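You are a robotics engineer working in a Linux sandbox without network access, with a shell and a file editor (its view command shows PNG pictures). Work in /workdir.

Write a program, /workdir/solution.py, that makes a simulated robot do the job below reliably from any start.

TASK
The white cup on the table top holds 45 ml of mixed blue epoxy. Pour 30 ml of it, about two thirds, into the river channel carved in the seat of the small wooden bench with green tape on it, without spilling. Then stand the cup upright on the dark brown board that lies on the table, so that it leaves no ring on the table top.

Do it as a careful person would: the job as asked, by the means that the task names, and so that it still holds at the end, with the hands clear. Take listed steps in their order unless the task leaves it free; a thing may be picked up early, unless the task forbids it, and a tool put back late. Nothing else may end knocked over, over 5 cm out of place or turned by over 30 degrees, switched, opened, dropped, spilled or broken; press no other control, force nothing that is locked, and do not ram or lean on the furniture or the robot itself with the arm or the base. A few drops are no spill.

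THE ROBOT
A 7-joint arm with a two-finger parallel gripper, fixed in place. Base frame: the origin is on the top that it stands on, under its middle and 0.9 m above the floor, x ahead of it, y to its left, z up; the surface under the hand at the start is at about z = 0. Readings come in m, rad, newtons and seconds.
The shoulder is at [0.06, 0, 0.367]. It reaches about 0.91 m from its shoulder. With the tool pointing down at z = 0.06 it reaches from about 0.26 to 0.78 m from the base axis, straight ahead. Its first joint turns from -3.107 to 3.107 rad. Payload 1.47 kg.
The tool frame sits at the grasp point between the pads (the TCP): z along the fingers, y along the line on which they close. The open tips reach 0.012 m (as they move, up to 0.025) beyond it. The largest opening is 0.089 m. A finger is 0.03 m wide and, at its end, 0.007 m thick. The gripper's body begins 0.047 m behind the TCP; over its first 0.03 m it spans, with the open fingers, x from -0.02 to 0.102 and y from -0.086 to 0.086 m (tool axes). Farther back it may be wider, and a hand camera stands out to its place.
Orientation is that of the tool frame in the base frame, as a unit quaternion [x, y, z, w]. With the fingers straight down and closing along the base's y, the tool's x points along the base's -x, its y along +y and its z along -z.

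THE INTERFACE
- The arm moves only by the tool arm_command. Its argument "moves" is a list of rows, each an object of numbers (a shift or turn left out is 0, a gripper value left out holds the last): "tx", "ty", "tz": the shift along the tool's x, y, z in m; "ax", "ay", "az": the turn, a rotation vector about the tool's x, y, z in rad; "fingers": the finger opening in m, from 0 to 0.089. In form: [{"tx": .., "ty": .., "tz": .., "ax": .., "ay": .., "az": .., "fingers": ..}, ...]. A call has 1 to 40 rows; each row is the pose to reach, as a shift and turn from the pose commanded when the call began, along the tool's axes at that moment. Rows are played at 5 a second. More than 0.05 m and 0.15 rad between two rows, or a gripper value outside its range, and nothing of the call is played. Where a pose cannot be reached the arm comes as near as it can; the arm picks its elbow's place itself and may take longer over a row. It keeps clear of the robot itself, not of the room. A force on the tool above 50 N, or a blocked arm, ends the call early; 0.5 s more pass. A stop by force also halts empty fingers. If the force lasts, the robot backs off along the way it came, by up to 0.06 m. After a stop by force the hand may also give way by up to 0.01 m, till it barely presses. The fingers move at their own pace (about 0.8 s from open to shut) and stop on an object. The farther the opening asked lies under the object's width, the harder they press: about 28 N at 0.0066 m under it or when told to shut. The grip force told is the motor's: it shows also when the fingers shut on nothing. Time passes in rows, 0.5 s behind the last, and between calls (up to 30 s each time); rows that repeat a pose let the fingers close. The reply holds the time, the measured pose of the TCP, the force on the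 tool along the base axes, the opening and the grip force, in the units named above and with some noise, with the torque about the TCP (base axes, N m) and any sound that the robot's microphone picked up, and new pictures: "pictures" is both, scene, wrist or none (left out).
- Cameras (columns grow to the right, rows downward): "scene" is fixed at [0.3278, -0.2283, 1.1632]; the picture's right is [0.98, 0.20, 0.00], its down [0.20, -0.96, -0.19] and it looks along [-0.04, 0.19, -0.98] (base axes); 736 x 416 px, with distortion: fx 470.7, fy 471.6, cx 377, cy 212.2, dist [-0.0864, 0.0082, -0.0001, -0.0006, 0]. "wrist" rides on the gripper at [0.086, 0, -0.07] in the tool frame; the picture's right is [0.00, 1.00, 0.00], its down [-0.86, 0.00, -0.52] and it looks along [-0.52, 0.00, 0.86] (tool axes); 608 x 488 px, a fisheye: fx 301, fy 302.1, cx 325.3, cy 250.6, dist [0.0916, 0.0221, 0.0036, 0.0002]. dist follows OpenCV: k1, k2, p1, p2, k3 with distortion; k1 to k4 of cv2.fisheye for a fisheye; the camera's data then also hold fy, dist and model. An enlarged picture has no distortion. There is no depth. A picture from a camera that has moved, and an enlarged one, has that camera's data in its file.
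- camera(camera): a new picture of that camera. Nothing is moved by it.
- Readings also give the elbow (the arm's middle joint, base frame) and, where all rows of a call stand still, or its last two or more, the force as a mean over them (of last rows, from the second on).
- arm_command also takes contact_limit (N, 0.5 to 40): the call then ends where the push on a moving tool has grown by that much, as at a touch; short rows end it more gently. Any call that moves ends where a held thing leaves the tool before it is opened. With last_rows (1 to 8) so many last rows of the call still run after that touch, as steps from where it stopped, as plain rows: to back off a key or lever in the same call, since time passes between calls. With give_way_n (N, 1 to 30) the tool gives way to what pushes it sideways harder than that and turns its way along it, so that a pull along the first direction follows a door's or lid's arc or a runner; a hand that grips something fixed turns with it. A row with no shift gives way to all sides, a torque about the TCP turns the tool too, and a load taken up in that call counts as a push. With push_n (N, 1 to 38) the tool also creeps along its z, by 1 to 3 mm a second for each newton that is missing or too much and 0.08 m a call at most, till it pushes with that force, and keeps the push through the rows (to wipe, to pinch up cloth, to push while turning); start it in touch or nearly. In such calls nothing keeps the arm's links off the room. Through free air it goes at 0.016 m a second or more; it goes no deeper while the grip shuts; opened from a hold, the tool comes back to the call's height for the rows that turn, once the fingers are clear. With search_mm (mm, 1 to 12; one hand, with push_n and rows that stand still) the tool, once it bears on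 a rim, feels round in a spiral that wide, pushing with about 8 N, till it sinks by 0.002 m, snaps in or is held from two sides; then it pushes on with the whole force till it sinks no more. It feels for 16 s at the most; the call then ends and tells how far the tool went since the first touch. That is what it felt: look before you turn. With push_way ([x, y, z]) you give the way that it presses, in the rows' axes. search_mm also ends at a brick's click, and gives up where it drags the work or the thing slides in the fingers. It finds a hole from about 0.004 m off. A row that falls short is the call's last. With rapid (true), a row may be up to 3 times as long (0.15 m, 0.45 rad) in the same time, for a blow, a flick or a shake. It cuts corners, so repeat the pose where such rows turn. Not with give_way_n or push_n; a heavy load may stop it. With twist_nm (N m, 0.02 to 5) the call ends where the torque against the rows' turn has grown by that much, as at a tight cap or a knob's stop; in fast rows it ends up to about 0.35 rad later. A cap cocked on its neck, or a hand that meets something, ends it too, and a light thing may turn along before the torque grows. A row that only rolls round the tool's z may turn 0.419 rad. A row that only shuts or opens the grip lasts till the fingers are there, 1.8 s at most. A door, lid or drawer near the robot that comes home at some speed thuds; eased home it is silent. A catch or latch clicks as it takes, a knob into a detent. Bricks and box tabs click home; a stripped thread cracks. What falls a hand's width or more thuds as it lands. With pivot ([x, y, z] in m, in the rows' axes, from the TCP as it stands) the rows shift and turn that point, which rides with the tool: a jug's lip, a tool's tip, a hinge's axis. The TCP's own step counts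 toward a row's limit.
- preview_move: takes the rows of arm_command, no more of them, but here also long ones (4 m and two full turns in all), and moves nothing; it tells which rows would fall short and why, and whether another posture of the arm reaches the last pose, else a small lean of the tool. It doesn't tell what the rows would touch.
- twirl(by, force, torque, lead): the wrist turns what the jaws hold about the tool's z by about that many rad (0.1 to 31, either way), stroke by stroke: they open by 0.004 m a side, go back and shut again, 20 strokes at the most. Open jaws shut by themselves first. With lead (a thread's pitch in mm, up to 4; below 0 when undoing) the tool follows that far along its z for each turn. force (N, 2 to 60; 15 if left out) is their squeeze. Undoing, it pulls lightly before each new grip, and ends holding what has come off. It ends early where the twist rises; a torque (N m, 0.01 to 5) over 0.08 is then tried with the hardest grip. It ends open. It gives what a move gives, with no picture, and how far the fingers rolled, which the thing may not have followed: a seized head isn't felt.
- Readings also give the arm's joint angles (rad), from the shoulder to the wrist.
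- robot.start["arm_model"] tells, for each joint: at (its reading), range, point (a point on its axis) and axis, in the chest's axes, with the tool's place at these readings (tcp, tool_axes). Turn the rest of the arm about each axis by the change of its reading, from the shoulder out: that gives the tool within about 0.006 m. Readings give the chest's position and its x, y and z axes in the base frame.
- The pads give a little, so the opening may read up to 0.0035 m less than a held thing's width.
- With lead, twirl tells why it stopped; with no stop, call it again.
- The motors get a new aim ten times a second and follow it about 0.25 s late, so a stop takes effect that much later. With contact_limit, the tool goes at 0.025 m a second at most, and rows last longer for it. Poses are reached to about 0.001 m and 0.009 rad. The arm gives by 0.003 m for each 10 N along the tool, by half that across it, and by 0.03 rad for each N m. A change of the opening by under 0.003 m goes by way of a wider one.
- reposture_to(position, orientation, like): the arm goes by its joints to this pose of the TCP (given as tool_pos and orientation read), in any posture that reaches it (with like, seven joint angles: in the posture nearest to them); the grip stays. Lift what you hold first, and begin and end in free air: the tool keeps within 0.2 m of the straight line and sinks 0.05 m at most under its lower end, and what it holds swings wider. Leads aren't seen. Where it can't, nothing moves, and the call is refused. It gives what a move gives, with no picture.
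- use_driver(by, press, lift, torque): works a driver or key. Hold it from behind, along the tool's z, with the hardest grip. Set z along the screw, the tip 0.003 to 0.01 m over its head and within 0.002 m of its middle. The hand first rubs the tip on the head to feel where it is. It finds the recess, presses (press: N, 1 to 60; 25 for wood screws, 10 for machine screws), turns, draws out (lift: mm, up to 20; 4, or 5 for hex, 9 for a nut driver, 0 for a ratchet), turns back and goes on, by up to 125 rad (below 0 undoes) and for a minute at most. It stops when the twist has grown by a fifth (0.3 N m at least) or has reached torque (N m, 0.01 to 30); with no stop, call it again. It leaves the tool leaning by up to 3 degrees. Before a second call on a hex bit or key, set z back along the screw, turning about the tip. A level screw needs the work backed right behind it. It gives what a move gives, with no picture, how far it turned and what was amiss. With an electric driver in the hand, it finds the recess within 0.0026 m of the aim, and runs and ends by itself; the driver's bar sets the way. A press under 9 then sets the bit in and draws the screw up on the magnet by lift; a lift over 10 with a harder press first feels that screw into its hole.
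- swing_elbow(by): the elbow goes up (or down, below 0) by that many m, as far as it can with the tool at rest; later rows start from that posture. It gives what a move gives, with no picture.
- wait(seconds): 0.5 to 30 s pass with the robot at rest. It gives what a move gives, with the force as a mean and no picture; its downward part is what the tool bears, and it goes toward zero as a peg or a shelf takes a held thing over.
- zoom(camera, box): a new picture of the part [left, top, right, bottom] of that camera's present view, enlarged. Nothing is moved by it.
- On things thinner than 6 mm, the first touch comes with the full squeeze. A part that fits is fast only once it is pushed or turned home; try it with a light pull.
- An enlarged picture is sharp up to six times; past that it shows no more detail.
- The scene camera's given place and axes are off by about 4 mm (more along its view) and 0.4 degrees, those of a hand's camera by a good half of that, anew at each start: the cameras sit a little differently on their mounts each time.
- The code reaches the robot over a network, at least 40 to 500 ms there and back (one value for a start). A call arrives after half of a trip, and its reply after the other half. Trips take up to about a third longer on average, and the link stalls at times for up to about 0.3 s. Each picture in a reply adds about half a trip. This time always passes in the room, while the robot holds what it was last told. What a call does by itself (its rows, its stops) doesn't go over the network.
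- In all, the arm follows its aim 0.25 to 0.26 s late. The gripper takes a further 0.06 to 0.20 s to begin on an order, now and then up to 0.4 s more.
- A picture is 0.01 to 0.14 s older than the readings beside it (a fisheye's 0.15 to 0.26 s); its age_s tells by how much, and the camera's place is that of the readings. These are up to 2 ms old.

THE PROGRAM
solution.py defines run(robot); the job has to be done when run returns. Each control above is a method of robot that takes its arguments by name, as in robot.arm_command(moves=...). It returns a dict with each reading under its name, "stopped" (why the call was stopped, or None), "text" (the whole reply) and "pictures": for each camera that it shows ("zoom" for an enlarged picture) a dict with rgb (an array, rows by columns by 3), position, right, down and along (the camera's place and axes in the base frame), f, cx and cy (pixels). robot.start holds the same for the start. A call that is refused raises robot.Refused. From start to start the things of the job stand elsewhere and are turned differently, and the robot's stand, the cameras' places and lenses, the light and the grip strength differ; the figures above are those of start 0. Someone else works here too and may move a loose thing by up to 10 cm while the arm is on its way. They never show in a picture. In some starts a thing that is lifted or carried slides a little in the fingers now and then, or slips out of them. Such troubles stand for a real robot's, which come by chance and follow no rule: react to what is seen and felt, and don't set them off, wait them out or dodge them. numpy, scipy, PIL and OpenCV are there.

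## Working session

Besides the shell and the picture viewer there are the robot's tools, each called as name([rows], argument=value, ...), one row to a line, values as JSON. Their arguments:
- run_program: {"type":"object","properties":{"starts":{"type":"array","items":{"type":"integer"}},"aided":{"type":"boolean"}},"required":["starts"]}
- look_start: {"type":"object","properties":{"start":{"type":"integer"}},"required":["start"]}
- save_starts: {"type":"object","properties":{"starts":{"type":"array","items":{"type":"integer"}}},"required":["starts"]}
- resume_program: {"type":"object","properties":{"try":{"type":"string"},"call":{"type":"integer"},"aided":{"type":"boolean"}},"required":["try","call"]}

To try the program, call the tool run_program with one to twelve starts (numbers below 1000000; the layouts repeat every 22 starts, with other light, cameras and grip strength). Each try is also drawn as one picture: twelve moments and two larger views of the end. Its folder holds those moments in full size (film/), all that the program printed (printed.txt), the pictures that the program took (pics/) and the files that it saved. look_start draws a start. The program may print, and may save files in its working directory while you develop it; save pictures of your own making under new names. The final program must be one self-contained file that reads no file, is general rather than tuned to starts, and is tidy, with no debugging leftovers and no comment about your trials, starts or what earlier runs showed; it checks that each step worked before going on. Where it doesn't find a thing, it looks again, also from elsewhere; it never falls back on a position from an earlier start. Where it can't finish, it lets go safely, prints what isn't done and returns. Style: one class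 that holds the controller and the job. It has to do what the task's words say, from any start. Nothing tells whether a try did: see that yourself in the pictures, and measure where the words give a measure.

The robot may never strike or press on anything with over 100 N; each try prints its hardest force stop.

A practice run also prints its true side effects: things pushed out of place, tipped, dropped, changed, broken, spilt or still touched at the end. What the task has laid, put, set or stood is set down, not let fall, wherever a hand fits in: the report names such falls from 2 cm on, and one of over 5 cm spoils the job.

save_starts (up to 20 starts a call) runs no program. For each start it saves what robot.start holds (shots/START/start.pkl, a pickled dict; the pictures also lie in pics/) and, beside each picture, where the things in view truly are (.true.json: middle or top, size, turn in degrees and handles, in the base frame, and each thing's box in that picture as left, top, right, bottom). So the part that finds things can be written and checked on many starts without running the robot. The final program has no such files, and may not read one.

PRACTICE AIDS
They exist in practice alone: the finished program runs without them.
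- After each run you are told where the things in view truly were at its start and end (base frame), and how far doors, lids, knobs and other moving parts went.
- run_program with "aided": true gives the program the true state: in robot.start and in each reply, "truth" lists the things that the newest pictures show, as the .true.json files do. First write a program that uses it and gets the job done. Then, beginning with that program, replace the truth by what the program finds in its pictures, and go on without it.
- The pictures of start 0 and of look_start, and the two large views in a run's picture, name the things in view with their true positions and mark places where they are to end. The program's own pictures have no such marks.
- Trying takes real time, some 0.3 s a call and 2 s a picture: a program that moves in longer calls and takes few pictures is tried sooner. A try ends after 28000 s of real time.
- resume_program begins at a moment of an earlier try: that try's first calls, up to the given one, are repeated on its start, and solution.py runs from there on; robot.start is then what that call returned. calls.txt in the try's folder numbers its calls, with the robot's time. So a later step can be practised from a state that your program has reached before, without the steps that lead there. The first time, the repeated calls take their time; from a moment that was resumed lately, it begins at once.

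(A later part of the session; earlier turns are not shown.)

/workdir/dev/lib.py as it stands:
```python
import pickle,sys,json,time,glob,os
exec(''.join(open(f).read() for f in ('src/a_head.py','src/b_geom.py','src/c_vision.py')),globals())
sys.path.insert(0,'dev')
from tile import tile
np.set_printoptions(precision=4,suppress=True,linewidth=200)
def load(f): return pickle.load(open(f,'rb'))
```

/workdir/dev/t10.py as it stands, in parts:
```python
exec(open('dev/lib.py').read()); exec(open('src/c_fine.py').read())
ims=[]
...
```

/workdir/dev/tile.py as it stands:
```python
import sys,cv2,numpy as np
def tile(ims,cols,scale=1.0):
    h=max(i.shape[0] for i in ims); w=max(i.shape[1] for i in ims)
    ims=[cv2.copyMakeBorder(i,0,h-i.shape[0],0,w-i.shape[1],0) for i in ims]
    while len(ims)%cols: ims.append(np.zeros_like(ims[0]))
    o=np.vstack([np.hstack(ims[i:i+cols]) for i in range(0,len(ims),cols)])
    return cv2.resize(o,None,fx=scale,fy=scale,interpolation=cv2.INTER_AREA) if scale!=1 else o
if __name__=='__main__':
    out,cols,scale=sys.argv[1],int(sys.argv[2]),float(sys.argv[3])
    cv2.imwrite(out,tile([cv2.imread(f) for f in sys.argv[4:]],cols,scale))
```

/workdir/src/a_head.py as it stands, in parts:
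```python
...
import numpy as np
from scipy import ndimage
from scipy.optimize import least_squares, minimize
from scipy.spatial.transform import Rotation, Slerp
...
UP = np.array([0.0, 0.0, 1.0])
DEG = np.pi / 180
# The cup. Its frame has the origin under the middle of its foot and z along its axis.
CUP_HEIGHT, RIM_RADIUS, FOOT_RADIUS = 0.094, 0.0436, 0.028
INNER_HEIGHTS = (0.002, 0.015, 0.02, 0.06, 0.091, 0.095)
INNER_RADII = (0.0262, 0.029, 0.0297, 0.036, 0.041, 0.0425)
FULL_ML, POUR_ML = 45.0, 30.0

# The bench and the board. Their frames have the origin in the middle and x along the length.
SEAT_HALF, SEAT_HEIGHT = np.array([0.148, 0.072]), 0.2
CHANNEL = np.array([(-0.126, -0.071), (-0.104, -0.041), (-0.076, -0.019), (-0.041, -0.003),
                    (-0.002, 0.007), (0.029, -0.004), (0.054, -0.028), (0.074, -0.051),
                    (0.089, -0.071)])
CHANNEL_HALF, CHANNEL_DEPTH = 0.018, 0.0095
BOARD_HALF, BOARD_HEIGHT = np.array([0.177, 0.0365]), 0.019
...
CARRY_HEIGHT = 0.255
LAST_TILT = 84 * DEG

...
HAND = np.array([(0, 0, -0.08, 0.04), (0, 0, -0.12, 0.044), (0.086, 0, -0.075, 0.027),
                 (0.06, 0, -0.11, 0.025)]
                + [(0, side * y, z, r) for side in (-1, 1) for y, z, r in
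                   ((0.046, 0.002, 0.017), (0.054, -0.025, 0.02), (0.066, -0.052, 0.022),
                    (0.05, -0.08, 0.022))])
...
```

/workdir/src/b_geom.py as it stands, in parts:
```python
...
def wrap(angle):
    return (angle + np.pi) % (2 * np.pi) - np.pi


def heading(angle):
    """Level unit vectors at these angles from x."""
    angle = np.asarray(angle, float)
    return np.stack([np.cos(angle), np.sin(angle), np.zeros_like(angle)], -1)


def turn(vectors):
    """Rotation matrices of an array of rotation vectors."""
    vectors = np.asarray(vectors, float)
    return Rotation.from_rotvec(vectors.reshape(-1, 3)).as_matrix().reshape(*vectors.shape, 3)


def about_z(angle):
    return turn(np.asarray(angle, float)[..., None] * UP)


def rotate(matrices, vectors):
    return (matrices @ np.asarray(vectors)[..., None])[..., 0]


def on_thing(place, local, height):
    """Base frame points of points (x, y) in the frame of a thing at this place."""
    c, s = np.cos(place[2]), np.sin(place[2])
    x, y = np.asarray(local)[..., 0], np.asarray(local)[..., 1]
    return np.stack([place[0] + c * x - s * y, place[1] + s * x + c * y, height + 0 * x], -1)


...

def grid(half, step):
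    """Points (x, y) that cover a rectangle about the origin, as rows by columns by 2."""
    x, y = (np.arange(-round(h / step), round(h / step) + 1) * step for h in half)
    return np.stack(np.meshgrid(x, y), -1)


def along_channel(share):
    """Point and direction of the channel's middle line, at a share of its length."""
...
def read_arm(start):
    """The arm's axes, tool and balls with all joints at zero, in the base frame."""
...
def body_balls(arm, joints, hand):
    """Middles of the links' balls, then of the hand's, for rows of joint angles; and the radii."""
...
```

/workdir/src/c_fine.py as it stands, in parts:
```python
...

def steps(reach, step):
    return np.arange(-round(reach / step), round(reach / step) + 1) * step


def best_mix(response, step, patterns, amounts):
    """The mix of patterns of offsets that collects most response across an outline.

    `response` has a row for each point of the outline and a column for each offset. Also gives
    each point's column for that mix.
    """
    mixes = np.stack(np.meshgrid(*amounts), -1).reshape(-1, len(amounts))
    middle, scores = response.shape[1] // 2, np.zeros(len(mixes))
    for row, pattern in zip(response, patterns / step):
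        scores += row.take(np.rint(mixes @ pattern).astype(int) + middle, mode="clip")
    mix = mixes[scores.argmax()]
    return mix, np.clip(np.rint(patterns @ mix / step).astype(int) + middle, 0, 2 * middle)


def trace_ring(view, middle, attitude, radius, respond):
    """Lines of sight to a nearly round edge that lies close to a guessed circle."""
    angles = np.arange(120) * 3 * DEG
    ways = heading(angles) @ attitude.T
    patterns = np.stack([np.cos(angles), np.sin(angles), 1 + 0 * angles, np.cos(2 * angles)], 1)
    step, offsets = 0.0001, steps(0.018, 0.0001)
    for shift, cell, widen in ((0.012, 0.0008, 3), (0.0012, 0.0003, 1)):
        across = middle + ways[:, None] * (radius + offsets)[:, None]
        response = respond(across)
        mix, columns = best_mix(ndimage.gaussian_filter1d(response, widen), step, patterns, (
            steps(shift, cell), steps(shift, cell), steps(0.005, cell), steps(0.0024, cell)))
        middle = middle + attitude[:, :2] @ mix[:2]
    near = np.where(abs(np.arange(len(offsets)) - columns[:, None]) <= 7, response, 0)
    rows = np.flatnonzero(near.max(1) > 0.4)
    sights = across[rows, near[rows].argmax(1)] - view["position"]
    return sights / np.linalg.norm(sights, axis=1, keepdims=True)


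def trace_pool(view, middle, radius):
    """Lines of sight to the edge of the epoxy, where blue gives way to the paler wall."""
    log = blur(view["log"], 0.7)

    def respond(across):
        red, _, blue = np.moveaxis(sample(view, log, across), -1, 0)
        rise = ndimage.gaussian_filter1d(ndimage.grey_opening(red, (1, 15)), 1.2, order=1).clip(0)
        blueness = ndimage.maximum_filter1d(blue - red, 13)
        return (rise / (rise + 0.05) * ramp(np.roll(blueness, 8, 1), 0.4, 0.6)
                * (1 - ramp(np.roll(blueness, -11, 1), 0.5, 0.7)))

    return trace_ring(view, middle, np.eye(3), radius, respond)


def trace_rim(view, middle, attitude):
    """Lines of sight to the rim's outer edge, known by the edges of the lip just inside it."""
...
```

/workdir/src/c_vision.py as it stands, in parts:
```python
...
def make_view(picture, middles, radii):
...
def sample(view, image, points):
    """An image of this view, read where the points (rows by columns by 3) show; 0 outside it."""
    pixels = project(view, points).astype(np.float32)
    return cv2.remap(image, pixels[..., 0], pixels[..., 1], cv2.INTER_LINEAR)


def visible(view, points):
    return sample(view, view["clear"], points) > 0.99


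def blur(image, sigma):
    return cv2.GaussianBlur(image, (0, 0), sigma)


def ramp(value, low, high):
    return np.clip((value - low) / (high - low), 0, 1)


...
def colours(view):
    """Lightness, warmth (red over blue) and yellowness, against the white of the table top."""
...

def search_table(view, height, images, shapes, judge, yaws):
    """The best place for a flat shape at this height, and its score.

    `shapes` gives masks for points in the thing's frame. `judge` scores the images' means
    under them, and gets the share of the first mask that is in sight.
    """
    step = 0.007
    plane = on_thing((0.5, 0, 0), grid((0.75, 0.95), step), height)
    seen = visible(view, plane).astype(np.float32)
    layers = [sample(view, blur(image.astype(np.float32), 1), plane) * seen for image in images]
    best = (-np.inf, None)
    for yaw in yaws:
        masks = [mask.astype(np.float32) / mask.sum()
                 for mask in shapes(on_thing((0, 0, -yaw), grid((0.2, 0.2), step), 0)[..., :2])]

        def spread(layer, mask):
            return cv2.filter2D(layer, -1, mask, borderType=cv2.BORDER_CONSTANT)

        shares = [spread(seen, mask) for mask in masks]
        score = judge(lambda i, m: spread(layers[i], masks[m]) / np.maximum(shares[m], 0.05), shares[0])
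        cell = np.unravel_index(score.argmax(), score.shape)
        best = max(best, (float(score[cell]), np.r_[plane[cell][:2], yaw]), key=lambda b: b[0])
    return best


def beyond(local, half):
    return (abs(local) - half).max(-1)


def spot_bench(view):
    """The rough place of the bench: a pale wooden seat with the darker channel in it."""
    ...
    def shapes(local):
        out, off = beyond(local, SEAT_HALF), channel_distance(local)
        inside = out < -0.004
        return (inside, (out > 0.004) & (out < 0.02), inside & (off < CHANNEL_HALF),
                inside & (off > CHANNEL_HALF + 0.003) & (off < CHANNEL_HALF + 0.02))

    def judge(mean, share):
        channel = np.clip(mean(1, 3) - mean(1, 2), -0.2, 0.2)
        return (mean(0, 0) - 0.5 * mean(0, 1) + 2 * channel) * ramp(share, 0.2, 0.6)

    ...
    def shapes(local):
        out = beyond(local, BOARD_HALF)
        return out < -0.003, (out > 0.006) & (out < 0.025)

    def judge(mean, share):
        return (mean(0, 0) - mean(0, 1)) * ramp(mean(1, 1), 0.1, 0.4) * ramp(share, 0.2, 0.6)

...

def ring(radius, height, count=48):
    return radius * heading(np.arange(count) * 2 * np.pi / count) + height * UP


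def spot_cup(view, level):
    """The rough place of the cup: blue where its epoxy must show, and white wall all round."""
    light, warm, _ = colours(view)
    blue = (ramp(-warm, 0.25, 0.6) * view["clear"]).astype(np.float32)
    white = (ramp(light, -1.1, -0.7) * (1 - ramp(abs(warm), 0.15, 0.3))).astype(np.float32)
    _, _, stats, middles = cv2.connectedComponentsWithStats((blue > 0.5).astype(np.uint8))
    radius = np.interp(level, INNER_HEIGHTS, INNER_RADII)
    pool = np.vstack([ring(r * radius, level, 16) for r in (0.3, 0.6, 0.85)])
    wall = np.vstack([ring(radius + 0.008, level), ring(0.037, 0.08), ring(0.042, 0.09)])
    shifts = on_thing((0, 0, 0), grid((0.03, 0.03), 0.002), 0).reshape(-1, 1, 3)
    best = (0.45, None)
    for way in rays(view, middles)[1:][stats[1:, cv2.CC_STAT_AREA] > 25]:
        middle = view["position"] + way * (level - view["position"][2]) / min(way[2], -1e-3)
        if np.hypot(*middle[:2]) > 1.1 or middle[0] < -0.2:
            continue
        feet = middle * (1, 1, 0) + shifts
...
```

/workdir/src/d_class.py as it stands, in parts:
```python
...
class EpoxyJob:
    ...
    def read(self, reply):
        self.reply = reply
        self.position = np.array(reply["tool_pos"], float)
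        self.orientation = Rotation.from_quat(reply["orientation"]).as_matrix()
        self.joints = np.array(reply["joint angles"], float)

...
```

```bash
cd /workdir; python3 - <<'E'
s=open('src/a_head.py').read()
s=s.replace('''INNER_HEIGHTS = (0.002, 0.015, 0.02, 0.06, 0.091, 0.095)
INNER_RADII = (0.0262, 0.029, 0.0297, 0.036, 0.041, 0.0425)
FULL_ML, POUR_ML = 45.0, 30.0
''','''FULL_ML, POUR_ML = 45.0, 30.0
# Height and radius of the epoxy's surface in the full cup, and how they change with each ml.
POOL_FULL, POOL_PER_ML = np.array([0.02, 0.0293]), np.array([0.000385, 0.000058])
# Edges (+) and plain bands (-) on the rim: tenths of a mm inside its outer edge, and a weight.
RIM_EDGES = ((0, 0.5), (24, 0.5), (38, -0.4), (48, 0.4), (62, -0.4))
''').replace("from scipy import ndimage","from scipy import fft, ndimage").replace("least_squares, minimize","least_squares")
s=s.replace("LAST_TILT = 84","LAST_TILT = 83")
open('src/a_head.py','w').write(s)

s=open('src/b_geom.py').read()
s=s.replace('''def grid(half, step):
    """Points (x, y) that cover a rectangle about the origin, as rows by columns by 2."""
    x, y = (np.arange(-round(h / step), round(h / step) + 1) * step for h in half)
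    return np.stack(np.meshgrid(x, y), -1)
''','''def steps(reach, step):
    return np.arange(-round(reach / step), round(reach / step) + 1) * step


def grid(half, step):
    """Points (x, y) that cover a rectangle about the origin, as rows by columns by 2."""
    return np.stack(np.meshgrid(steps(half[0], step), steps(half[1], step)), -1)


def ring(radius, height, count=48):
    return radius * heading(np.arange(count) * 2 * np.pi / count) + height * UP


def outline(half):
    """Points (x, y) round a rectangle about the origin, and the outward normal at each."""
    points, normals = [], []
    for normal in np.array([(1, 0), (0, 1), (-1, 0), (0, -1)]):
        along = abs(normal[::-1])
        points.append(normal * half + steps(half @ along - 0.006, 0.006)[:, None] * along)
        normals.append(normal + 0 * points[-1])
    return np.vstack(points), np.vstack(normals)


def pool_of(volume):
    """Height and radius of the epoxy's surface in the upright cup."""
    return POOL_FULL + POOL_PER_ML * (volume - FULL_ML)
''')
open('src/b_geom.py','w').write(s)

s=open('src/c_vision.py').read()
a=s.index('def search_table'); b=s.index('def beyond')
s=s[:a]+'''def search_table(view, height, images, shapes, judge, yaws):
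    """The best place for a flat shape at this height, and its score.

    `shapes` gives masks for points in the thing's frame. `judge` scores the images' means
    under them, and gets the share of the first mask that is in sight.
    """
    plane = on_thing((0.5, 0, 0), grid((0.75, 0.95), 0.007), height)
    patch = grid((0.2, 0.2), 0.007)
    size = [fft.next_fast_len(n + len(patch), True) for n in plane.shape[:2]]
    middle = tuple(slice(len(patch) // 2, len(patch) // 2 + n) for n in plane.shape[:2])
    seen = visible(view, plane).astype(np.float32)
    layers = fft.rfft2([sample(view, blur(image.astype(np.float32), 1), plane) * seen
                        for image in images] + [seen], size)
    best = (-np.inf, None)
    for yaw in yaws:
        masks = np.array(shapes(on_thing((0, 0, -yaw), -patch, 0)[..., :2]), np.float32)
        masks = fft.rfft2(masks / masks.sum((1, 2), keepdims=True), size)

        def spread(layer, mask):
            return fft.irfft2(layers[layer] * masks[mask], size)[middle]

        shares = [spread(-1, mask) for mask in range(len(masks))]
        score = judge(lambda layer, mask: spread(layer, mask) / np.maximum(shares[mask], 0.05),
                      shares[0])
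        cell = np.unravel_index(score.argmax(), score.shape)
        best = max(best, (float(score[cell]), np.r_[plane[cell][:2], yaw]), key=lambda b: b[0])
    return best


'''+s[b:]
s=s.replace('''def ring(radius, height, count=48):
    return radius * heading(np.arange(count) * 2 * np.pi / count) + height * UP


''','')
s=s.replace('''def spot_cup(view, level):
    """The rough place of the cup: blue where its epoxy must show, and white wall all round."""
    light, warm, _ = colours(view)
''','''def spot_cup(view, volume):
    """The rough place of the cup: blue where its epoxy must show, and white wall all round."""
    light, warm, _ = colours(view)
    level, radius = pool_of(volume)
''').replace('''    radius = np.interp(level, INNER_HEIGHTS, INNER_RADII)
''','')
open('src/c_vision.py','w').write(s)

s=open('src/c_fine.py').read()
s=s.replace('''def steps(reach, step):
    return np.arange(-round(reach / step), round(reach / step) + 1) * step


''','')
a=s.index('def best_mix'); b=s.index('def trace_ring')
s=s[:a]+'''def best_mix(response, step, patterns, amounts):
    """The mix of patterns of offsets that collects most response across an outline.

    `response` has a row for each point of the outline and a column for each offset. Also gives
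    each point's column for that mix. What the outline leaves open stays near zero.
    """
    mixes = np.stack(np.meshgrid(*amounts), -1).reshape(-1, len(amounts))
    middle, scores = response.shape[1] // 2, -100 * np.linalg.norm(mixes, axis=1)
    for row, pattern in zip(response, patterns / step):
        scores += row.take(np.rint(mixes @ pattern).astype(int) + middle, mode="clip")
    mix = mixes[scores.argmax()]
    return mix, np.clip(np.rint(patterns @ mix / step).astype(int) + middle, 0, 2 * middle)


def fit_outline(view, place, points, normals, heights, respond):
    """Move a guessed place until an outline lies on its edges in the picture.

    Gives the place, and for each point of the outline whether it is in sight and on an edge.
    """
    step, lever = 0.0005, 0.15
    local = points[:, None] + normals[:, None] * steps(0.05, step)[:, None]
    rows = np.arange(len(points))
    for reach, cell in ((0.024, 0.002), (0.004, 0.0005)):
        across = on_thing(place, local, heights[:, None])
        seen = ndimage.minimum_filter1d(visible(view, across), 13)
        response = respond(sample(view, blur(view["log"], 0.6), across)) * seen
        turning = (points[:, 0] * normals[:, 1] - points[:, 1] * normals[:, 0]) / lever
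        mix, columns = best_mix(ndimage.gaussian_filter1d(response, 0.7 * cell / step), step,
                                np.column_stack([normals, turning]),
                                (steps(reach, cell), steps(reach, cell), steps(0.7 * reach, cell)))
        place = np.r_[on_thing(place, mix[:2], 0)[:2], place[2] + mix[2] / lever]
    return place, seen[rows, columns], ndimage.maximum_filter1d(response, 7)[rows, columns] > 0.45


def sides(profiles, width):
    """The mean of so many samples on the inner side of each offset, and on its outer side."""
    means = ndimage.uniform_filter1d(profiles, width, 1)
    return np.roll(means, width // 2 + 1, 1), np.roll(means, -(width // 2 + 1), 1)


def fit_bench(view, place):
    """The bench's place from the edges of its seat and channel, and how much of them it shows."""
    points, normals = outline(SEAT_HALF)
    count = len(points)
    line, run = along_channel(np.linspace(0.08, 0.92, 35))
    for side in (-1, 1):
        outward = heading(run + side * np.pi / 2)[:, :2]
        points, normals = np.vstack([points, line + CHANNEL_HALF * outward]), np.vstack([normals, outward])

    def respond(log):
        inner, outer = sides(log[:count], 5)
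        change = np.linalg.norm(inner - outer, axis=-1)
        seat = change / (change + 0.12) * ramp(inner[..., 0] - inner[..., 2], 0.12, 0.22)
        inner, outer = sides(log[count:], 13)
        paler = (outer - inner).mean(-1).clip(0)
        return np.vstack([seat, paler / (paler + 0.1) * ramp(outer[..., 0] - outer[..., 2], 0.12, 0.22)])

    place, seen, found = fit_outline(view, place, points, normals, np.full(len(points), SEAT_HEIGHT), respond)
    return place, seen, found, count


def fit_board(view, place):
    """The board's place from its outline against the table, and how much of it shows."""
    points, normals = outline(BOARD_HALF)
    to_eye = rotate(about_z(-place[2]), view["position"] - on_thing(place, points, 0))
    heights = np.where((to_eye[:, :2] * normals).sum(1) > 0, 0.001, BOARD_HEIGHT)

    def respond(log):
        inner, outer = sides(log, 5)
        paler = (outer - inner)[..., 2].clip(0)
        inner, outer = (side[..., 0] - side[..., 2] for side in sides(log, 13))
        return paler / (paler + 0.25) * ramp(inner - outer, 0.04, 0.14)

    place, seen, found = fit_outline(view, place, points, normals, heights, respond)
    return place, seen, found, len(points)


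'''+s[b:]
s=s.replace("def trace_pool(view, middle, radius):","def trace_pool(view, middle, attitude, radius):").replace("middle, np.eye(3), radius, respond","middle, attitude, radius, respond")
open('src/c_fine.py','w').write(s)
E
sed -i "s#'src/c_vision.py')#'src/c_vision.py','src/c_fine.py')#" dev/lib.py
cat >> dev/lib.py <<'E'
def truth(s):
    T={x['name']:x for f in ('scene','wrist') for x in json.load(open(f'shots/{s%22}/pics/000_{f}.true.json'))['things']}
    return (np.array(T['mixing cup']['centre'][:2]),np.r_[T['model bench']['centre'][:2],T['model bench']['yaw']*DEG],
      np.r_[T['walnut offcut']['centre'][:2],(T['walnut offcut']['yaw']+90)*DEG])
def err(p,t,period=1):
    d=rotate(about_z(-t[2]),np.r_[(p-t)[:2],0])*1000
    return f"{d[0]:5.1f} {d[1]:5.1f} {wrap(period*(p[2]-t[2]))/period/DEG:4.1f}"
E
cat > dev/t11.py <<'E'
exec(open('dev/lib.py').read())
for s in [int(a) for a in sys.argv[1:]] or range(40):
    d=load(f'shots/{s}/start.pkl'); cup,bench,board=truth(s)
    arm=read_arm(d); m,r=body_balls(arm,np.array([d['joint angles']]),HAND)
    o=f'{s:2d}'; t=time.time()
    for c in ('scene','wrist'):
        v=make_view(d['pictures'][c],m[0],r)
        for nm,spot,fit,tr,per in (('B',spot_bench,fit_bench,bench,1),('W',spot_board,fit_board,board,2)):
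            p=spot(v)
            if p is None: o+=f' | {nm} '+' '*(32 if nm=='B' else 24); continue
            p,seen,found,n=fit(v,p)
            o+=f' | {nm} {err(p,tr,per)} {found[:n].sum():3d}/{seen[:n].sum():3d}'+(f' {found[n:].sum():3d}/{seen[n:].sum():3d}' if nm=='B' else '')
    print(o,f'{time.time()-t:.1f}s',flush=True)
E
python3 dev/t11.py
```

```text
 0 | B  -3.8  -0.7 -0.2 142/144  70/ 70 | W                          | B   0.7   0.7  0.2 130/129  70/ 70 | W  -0.5   0.5  0.4 113/136 3.5s
 1 | B   1.3   2.8  0.2  83/144  66/ 70 | W   0.8  -0.4  0.0 124/136 | B                                  | W   2.8   0.9 -0.2 131/136 3.6s
 2 | B  -0.1  -8.3  0.5 120/144  69/ 70 | W  -3.6   6.6 -0.0 136/136 | B                                  | W  -4.2  -1.9  0.3 100/ 99 3.4s
 3 | B  -0.9   2.0  0.3 101/144  68/ 70 | W  -1.4   1.0 -0.2 136/136 | B  -0.2  -0.5  0.9 121/140  64/ 70 | W  -1.7  -4.0 -0.2 123/136 3.4s
 4 | B   5.2  -4.4  0.5 104/144  66/ 70 | W   6.1  -4.3 -0.6 136/136 | B  -2.0  -7.6  0.9  66/ 80  45/ 58 | W  -1.9  -3.0 -0.8 127/136 3.3s
 5 | B  -9.0   0.1  0.1 118/144  69/ 70 | W  -7.8   0.3  0.3 136/136 | B                                  | W  -3.8   1.9 -0.2 117/117 3.6s
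 6 | B  -1.4  -1.4  0.5 139/144  69/ 70 | W  -1.0   1.5  1.0 136/136 | B  -1.9  -1.3 -0.0  82/110  55/ 56 | W   1.5  -6.6  0.6 124/136 4.0s
 7 | B  -7.4   4.6  0.2  97/144  65/ 70 | W   1.5   7.8  0.3 136/136 | B                                  | W   3.0   0.3  0.3 136/136 5.0s
 8 | B   2.4  -2.1 -0.2 116/144  64/ 70 | W  -1.8   4.0  0.0 136/136 | B                                  | W   3.1  -1.4  0.0 136/136 4.7s
 9 | B   9.8  -2.9  0.0 119/144  69/ 70 | W  10.5   7.6 -0.2 117/136 | B                                  | W   3.9   1.4 -0.0 122/136 3.7s
10 | B  -0.1  -1.5  0.0 110/144  61/ 70 | W  -0.3   1.1 -0.2 119/119 | B                                  | W   4.2  -1.9 -0.2 136/136 4.3s
11 | B   1.2   5.5  0.5 143/144  68/ 70 | W  -0.3   7.8 -0.5 136/136 | B   0.9  -1.8  0.3 104/104  57/ 57 | W   2.4  -2.7 -0.5 136/136 3.8s
12 | B   2.5   4.7 -0.5 125/144  70/ 70 | W  -1.3   0.3 -0.5 136/136 | B                                  | W   0.9   1.7  0.0 135/136 3.8s
13 | B   2.2   4.6  0.2  56/ 79  54/ 56 | W  -3.2  -1.6  0.3 136/136 | B   2.6  -0.9  0.0  87/ 88  55/ 55 | W  -4.3  -3.3 -0.2 129/136 3.8s
14 | B  -0.7  -1.2  0.7  95/101  59/ 61 | W  -1.3   0.4 -0.2 123/136 | B  -1.5  -1.4  0.5 144/144  69/ 70 | W  -0.6  -0.9 -1.1  67/ 67 4.0s
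15 | B   5.5  -1.9 -0.1  87/144  70/ 70 | W   0.3   0.8  0.6 124/136 | B  -1.7   5.9 -0.1  75/124  35/ 69 | W                          3.6s
16 | B                                  | W   0.5   2.5  0.2 136/136 | B  -1.3   3.2  0.6 143/144  70/ 70 | W   4.0   4.5  0.4  87/ 87 4.6s
17 | B  -3.5   1.3  0.7 144/144  67/ 70 | W  -1.4  -4.9  0.0 136/136 | B                                  | W   2.1   2.7 -0.1 136/136 3.5s
18 | B   8.2  -5.2 -0.2 115/144  67/ 70 | W -11.8   5.5 -0.2 136/136 | B                                  | W   8.3   6.7 -0.4 122/136 3.8s
19 | B   3.8   6.5 -0.2 141/141  70/ 70 | W   2.4  -8.1 -0.2 136/136 | B                                  | W  -0.5  -0.8 -0.4 136/136 3.7s
20 | B   2.1   0.8  0.8 122/144  68/ 70 | W  -0.7  -2.2  0.4 136/136 | B  -2.2  -6.5  0.4 106/108  58/ 68 | W  -5.6   0.9 -0.5 102/102 3.5s
21 | B   1.2   0.8  0.4 130/144  63/ 70 | W  -2.1   0.9  0.4 136/136 | B                                  | W                          3.9s
22 | B  -7.8   0.3  0.0 142/144  68/ 70 | W  -7.0   2.4  0.8 120/131 | B                                  | W                          4.1s
23 | B   4.3   7.7  0.6  96/144  69/ 70 | W   7.8  -1.1  0.2 124/136 | B  -0.2  -0.2  0.0 140/144  66/ 70 | W  -0.7  -1.4  0.0 122/136 4.0s
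24 | B   2.7  -4.3  0.5  79/144  66/ 70 | W  -5.7   2.6 -0.4 132/136 | B                                  | W  -2.5  -4.6 -0.4 125/125 3.7s
25 | B  -2.6   0.9  0.8 139/144  70/ 70 | W  -2.8  -1.9 -0.2 136/136 | B   1.6   0.5  0.5 116/117  54/ 57 | W   1.8   2.4 -0.2 104/104 3.6s
26 | B  -2.8   0.2  0.3 129/144  67/ 70 | W  -3.9  -3.1 -0.6 136/136 | B   8.2  -4.1  0.3  80/ 80  58/ 66 | W 281.0 333.7 -0.8  62/131 3.9s
27 | B  -4.9   4.1 -0.4 137/144  65/ 70 | W  -1.7   8.4 -0.2 136/136 | B  -1.2   1.5 -0.6  95/101  55/ 70 | W                          3.8s
28 | B  -3.4   8.5  0.1 121/144  67/ 70 | W   9.6  -9.0  0.4 136/136 | B  -4.7  -2.8 -0.8  80/ 82  47/ 50 | W  11.0   6.6  0.8  86/112 3.7s
29 | B   2.2  -5.3 -0.6 131/144  67/ 70 | W -10.0  -1.6 -0.2 136/136 | B                                  | W  -3.3   1.3  0.1 136/136 3.7s
30 | B   2.4  -0.1  0.1 122/144  67/ 70 | W  -0.2   2.0  0.4 136/136 | B  -6.6   0.5 -0.4 103/124  54/ 70 | W   3.6  -3.9  0.0 115/115 3.5s
31 | B   2.4  -3.6  0.8 122/144  69/ 70 | W   5.4  -1.7 -0.2 122/136 | B   3.1  -3.4  0.4  64/ 97  41/ 56 | W   5.0   1.8  0.1 113/136 3.8s
32 | B  -0.2  -3.2  0.6 144/144  69/ 70 | W   2.6  -1.1  0.3 110/110 | B  -2.0   3.4  0.0  96/ 96  53/ 56 | W   1.2  -1.9 -0.2 136/136 4.1s
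33 | B  -5.4  -3.5  0.3 117/144  68/ 70 | W  -5.6  -5.1 -0.5 136/136 | B                                  | W   8.0   5.2 -0.3 125/136 3.7s
34 | B   3.6  -2.2  0.2 144/144  70/ 70 | W  -0.6   2.6  0.4 136/136 | B   2.3   3.0 -0.3  63/ 83  33/ 61 | W  -2.0   3.5  0.0 136/136 5.3s
35 | B   5.4  -9.5  0.2  91/144  64/ 70 | W  -1.4  13.3  0.1 136/136 | B  -1.3   2.6 -0.2  99/ 99  65/ 67 | W   0.6  -5.8 -0.0 136/136 5.1s
36 | B   4.6   0.8  0.3 112/117  70/ 70 | W  -2.5  -1.2 -0.6 127/136 | B   3.0  -0.7  1.1 143/144  70/ 70 | W  -1.4  -2.6 -0.8 102/101 5.0s
37 | B   4.8  12.6  0.9 115/144  70/ 70 | W -10.0  15.9  0.8 123/136 | B  -0.9   1.3 -0.1  61/ 99  40/ 51 | W  -1.9   0.0  0.6  98/111 3.6s
38 | B   4.3   1.8  1.0 118/121  58/ 54 | W   5.5   2.5  0.6 136/136 | B  -0.7   0.8  1.0 142/144  70/ 70 | W   0.5   2.5  0.2  95/ 95 3.6s
39 | B   2.6  -3.4  0.3 144/144  66/ 70 | W   3.2  -0.3 -0.3 136/136 | B  -1.7   4.3  0.3 138/144  62/ 70 | W  -1.8   0.1  0.0 112/112 3.6s
```

```bash
cd /workdir; cat >> src/c_fine.py <<'E'


def on_plane(eye, sights, point, normal):
    """Where lines of sight meet a plane, from that point of it."""
    return eye - point + sights * ((point - eye) @ normal / (sights @ normal))[:, None]


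def fit_cup(eye, rim, pool, foot, attitude, volume):
    """The cup's pose and content from sights of its rim and its epoxy; and the share that fits.

    The fingers press the cup slightly oval, which is fitted too.
    """
    def pose(x):
        turned = attitude @ turn([x[3], x[4], 0])
        return foot + x[:3] + (attitude - turned)[:, 2] * CUP_HEIGHT, turned

    def misfit(x):
        base, turned = pose(x)
        level, radius = pool_of(x[5])
        oval = (1 + x[6], 1 - x[6])
        lip = on_plane(eye, rim, base + CUP_HEIGHT * turned[:, 2], turned[:, 2]) @ turned
        edge = on_plane(eye, pool, base + level * turned[:, 2], UP) @ turned
        return np.r_[np.linalg.norm(lip[:, :2] / oval, axis=1) - RIM_RADIUS,
                     np.linalg.norm(edge[:, :2] / oval, axis=1) - radius - TAPER * edge[:, 2]]

    x = np.r_[np.zeros(5), volume, 0.02]
    for loss in ("soft_l1", "cauchy"):
        x = least_squares(misfit, x, loss=loss, f_scale=0.00015, x_scale="jac", gtol=None).x
    close = abs(misfit(x)) < 0.0004
    return *pose(x), x[5], min(close[:len(rim)].sum(), close[len(rim):].sum()) / 120


def finger_offset(view, position, orientation):
    """How far to the side the picture puts the middle between the two fingers."""
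    side, along = np.meshgrid(steps(0.075, 0.00025), np.linspace(-0.02, 0.015, 30))
    points = position + np.stack([0.008 + 0 * side, side, along], -1) @ orientation.T
    dark = 1 - ramp(sample(view, blur(view["log"], 1), points).max(-1), np.log(50), np.log(100))
    edges = ndimage.gaussian_filter1d(dark, 2, order=1)
    shifts = np.arange(-64, 65)
    match = [-(edges * np.roll(edges[:, ::-1], shift, 1)).sum() for shift in shifts]
    return shifts[np.argmax(match)] * 0.00025 / 2
E
sed -i 's/^CUP_HEIGHT, RIM_RADIUS, FOOT_RADIUS = 0.094, 0.0436, 0.028/CUP_HEIGHT, RIM_RADIUS, FOOT_RADIUS, TAPER = 0.094, 0.0436, 0.028, 0.16/' src/a_head.py
cat > dev/t12.py <<'E'
exec(open('dev/lib.py').read())
o=[]
for s in range(40):
    d=load(f'shots/{s}/start.pkl'); v=make_view(d['pictures']['wrist'],np.zeros((0,3)),np.zeros(0))
    o.append(finger_offset(v,np.array(d['tool_pos']),Rotation.from_quat(d['orientation']).as_matrix())*1000)
print(np.round(o,1),np.std(o))
for run,names in (('009_start5','standoff at grip lift b0 c0 overboard low2 open'),('010_start9','standoff at grip up2 lift over s0 s1 s1w s2 s2w s3 s3w s4 s4w s5 s5w s6 low2'),('011_start3','standoff at grip lift s0 s0w')):
  for n in names.split():
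    d=load(f'runs/{run}/{n}.pkl'); V={k:make_view(p,np.zeros((0,3)),np.zeros(0)) for k,p in d['pictures'].items()}
    o=f"{run[4:]} {n:9s} {finger_offset(V['wrist'],d['pos'],d['R'])*1000:5.1f}"
    if d['hold'] is not None:
        att=d['R']@d['hold'][1].T; foot=d['pos']-att@d['hold'][0]
        w=V.get('pool',V['zoom']); pool=trace_pool(w,foot+att[:,2]*.015,att,.028)
        for k in ('zoom','wrist'):
            rim=trace_rim(V[k],foot+att[:,2]*CUP_HEIGHT,att)
            f,a,vol,q=fit_cup(w['position'],rim,pool,foot,att,30)
            T=[t for t in d['truth'] if 'cup' in t['name']][0]
            o+=f" | {np.round((f+a[:,2]*.047-T['centre'])@att*1000,1)} tilt {np.round((a[:,2]@att)[:2]/DEG,1)} V {vol:5.1f} q {q:.2f}"
        o+=f" true tilt {T['tilt']}"
    print(o)
E
python3 dev/t12.py
```

```text
[-0.5  0.1 -4.  -0.6 -2.9 -3.9 -0.2  0.1 -1.2 -0.2  0.6  2.8 -0.6 -4.8 -3.4  2.5 -0.5 -1.6 -1.6  1.1 -1.5 -0.9 -1.6  1.5 -4.   0.9 -0.1 -0.6 -3.1  0.9 -1.  -1.9  0.9 -3.4 -2.3 -4.6  0.   2.  -1.4
  4.8] 2.0894428645873524
start5 standoff   -4.0
start5 at         -3.8 | [-2.7  3.6  4.1] tilt [-0.2 -0.3] V  48.2 q 0.87 | [-2.7  3.6  4.3] tilt [-0.2 -0.2] V  47.9 q 0.87 true tilt 0
start5 grip       -4.0 | [-2.1  3.8  2. ] tilt [-0.4 -0.3] V  45.5 q 0.90 | [-2.   3.9  2.2] tilt [-0.1 -0.2] V  45.3 q 0.90 true tilt 0
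start5 lift       -4.2 | [-2.8  4.4  1.6] tilt [-0.4 -0.4] V  45.6 q 0.96 | [-2.7  4.5  1.7] tilt [-0.2 -0.2] V  45.5 q 0.96 true tilt 0
start5 b0         -4.5 | [-2.6  4.1  1.5] tilt [-1.8 -0.1] V  44.3 q 0.82 | [-2.4  4.2  1.6] tilt [-1.5  0.1] V  44.2 q 0.82 true tilt 1
start5 c0         -4.5 | [-2.   3.7  2.3] tilt [-2.4 -0.1] V  35.5 q 0.86 | [-1.9  3.8  2.3] tilt [-2.1  0. ] V  35.5 q 0.83 true tilt 2
start5 overboard  -3.1 | [-2.7  3.7  1.9] tilt [-2.2 -0.3] V  35.8 q 0.83 | [-2.6  3.8  2.1] tilt [-1.9 -0.2] V  35.5 q 0.83 true tilt 2
start5 low2       -3.6 | [-2.8  3.7  2.2] tilt [-2.1 -0.3] V  35.4 q 0.81 | [-2.6  3.8  2.4] tilt [-1.8 -0.1] V  35.3 q 0.81 true tilt 2
start5 open       -3.9 | [-3.3  3.3  4. ] tilt [-0.3 -0.1] V  38.5 q 0.78 | [-3.2  3.3  4.2] tilt [-0.1  0. ] V  38.2 q 0.78 true tilt 0
start9 standoff    0.1
start9 at          0.4 | [-1.3 -0.1 -0.2] tilt [-0.6 -0.1] V  47.2 q 0.94 | [-1.2 -0.  -0.1] tilt [-0.5 -0.1] V  47.2 q 0.93 true tilt 0
start9 grip        0.2 | [-1.1  0.2 -2.1] tilt [-0.5  0. ] V  43.9 q 0.88 | [-1.   0.3 -2. ] tilt [-0.2  0.2] V  43.8 q 0.93 true tilt 0
start9 up2        -0.1 | [-1.4  0.3 -2.7] tilt [-0.3 -0.1] V  45.3 q 0.90 | [-1.3  0.4 -2.6] tilt [-0.1  0. ] V  45.2 q 0.92 true tilt 1
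start9 lift        0.0 | [-1.4 -0.1 -2.1] tilt [-0.1 -0.1] V  45.5 q 0.90 | [-1.3 -0.  -2.1] tilt [0.2 0.1] V  45.5 q 0.94 true tilt 0
start9 over        0.1 | [-1.8 -0.5 -2.2] tilt [-0.1 -0. ] V  45.8 q 0.85 | [-1.7 -0.4 -2. ] tilt [0.2 0.1] V  45.5 q 0.90 true tilt 0
start9 s0          0.1 | [-2.  -0.5 -2.1] tilt [ 0.  -0.2] V  45.6 q 0.82 | [-1.9 -0.4 -2. ] tilt [0.3 0. ] V  45.5 q 0.94 true tilt 0
start9 s1          0.1 | [-1.5 -0.3 -2. ] tilt [-0.3 -0.1] V  36.1 q 0.85 | [-1.4 -0.2 -1.9] tilt [-0.1  0.1] V  35.9 q 0.95 true tilt 0
start9 s1w         0.1 | [-1.3 -0.3 -1.9] tilt [-0.4 -0. ] V  36.1 q 0.88 | [-1.2 -0.3 -1.8] tilt [-0.2  0.1] V  36.0 q 0.95 true tilt 0
start9 s2          0.2 | [-0.9 -0.4 -2.5] tilt [-0.7 -0.1] V  28.5 q 0.82 | [-0.7 -0.3 -2.4] tilt [-0.5  0. ] V  28.4 q 0.94 true tilt 1
start9 s2w         0.2 | [-1.5 -1.  -2.5] tilt [-0.7 -0.1] V  28.6 q 0.88 | [-1.4 -0.9 -2.4] tilt [-0.5  0. ] V  28.4 q 0.93 true tilt 1
start9 s3          0.2 | [-1.3 -0.3 -2.6] tilt [-0.8  0.1] V  22.0 q 0.94 | [-1.2 -0.2 -2.5] tilt [-0.7  0.2] V  21.9 q 0.93 true tilt 1
start9 s3w         0.2 | [-1.2 -0.3 -2.5] tilt [-0.9  0.1] V  22.0 q 0.91 | [-1.  -0.3 -2.4] tilt [-0.7  0.2] V  22.0 q 0.97 true tilt 1
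start9 s4          0.2 | [-2.1 -0.3 -2.2] tilt [-1.1  0. ] V  16.6 q 0.90 | [-2.  -0.3 -2.1] tilt [-0.9  0.1] V  16.4 q 0.92 true tilt 1
start9 s4w         0.4 | [-2.  -0.4 -2.1] tilt [-1.  0.] V  16.9 q 0.88 | [-1.9 -0.3 -2. ] tilt [-0.8  0.2] V  16.8 q 0.97 true tilt 1
start9 s5          0.4 | [-1.1 -0.  -2.7] tilt [-1.2  0. ] V  13.8 q 0.88 | [-0.9  0.1 -2.6] tilt [-1.   0.2] V  13.6 q 0.91 true tilt 1
start9 s5w         0.4 | [-1.7 -0.6 -2.6] tilt [-1.2  0.1] V  14.2 q 0.89 | [-1.6 -0.5 -2.6] tilt [-1.   0.2] V  14.2 q 0.97 true tilt 1
start9 s6          0.1 | [-1.4 -0.4 -1.8] tilt [-1.5 -0. ] V   4.4 q 0.80 | [-1.3 -0.3 -1.7] tilt [-1.4  0. ] V   4.2 q 0.80 true tilt 1
start9 low2        0.9 | [-1.4 -1.3 -2.3] tilt [-1.4 -0.1] V   3.9 q 0.85 | [-1.2 -1.2 -2.3] tilt [-1.2 -0. ] V   3.9 q 0.85 true tilt 1
start3 standoff   -0.5
start3 at         -1.4 | [ 1.4  0.5 -3. ] tilt [-0.3 -0.1] V  46.6 q 0.88 | [ 1.5  0.6 -2.7] tilt [0.1 0.2] V  46.3 q 0.88 true tilt 0
start3 grip       -0.4 | [ 1.1  0.4 -4.3] tilt [-0.4 -0.1] V  44.3 q 0.84 | [ 1.3  0.5 -4. ] tilt [0.1 0.1] V  44.1 q 0.89 true tilt 0
start3 lift       -0.8 | [ 2.   0.4 -4.7] tilt [-0.1  0.3] V  46.5 q 0.82 | [ 2.2  0.5 -4.4] tilt [0.4 0.4] V  46.0 q 0.87 true tilt 1
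start3 s0         -0.5 | [ 2.7  0.4 -4.6] tilt [-0.   0.1] V  46.4 q 0.82 | [ 2.9  0.5 -4.2] tilt [0.3 0.3] V  45.9 q 0.91 true tilt 0
start3 s0w        -0.5 | [ 2.1  0.4 -4.3] tilt [0.1 0.1] V  46.4 q 0.82 | [ 2.3  0.5 -4. ] tilt [0.5 0.4] V  46.0 q 0.88 true tilt 0
```

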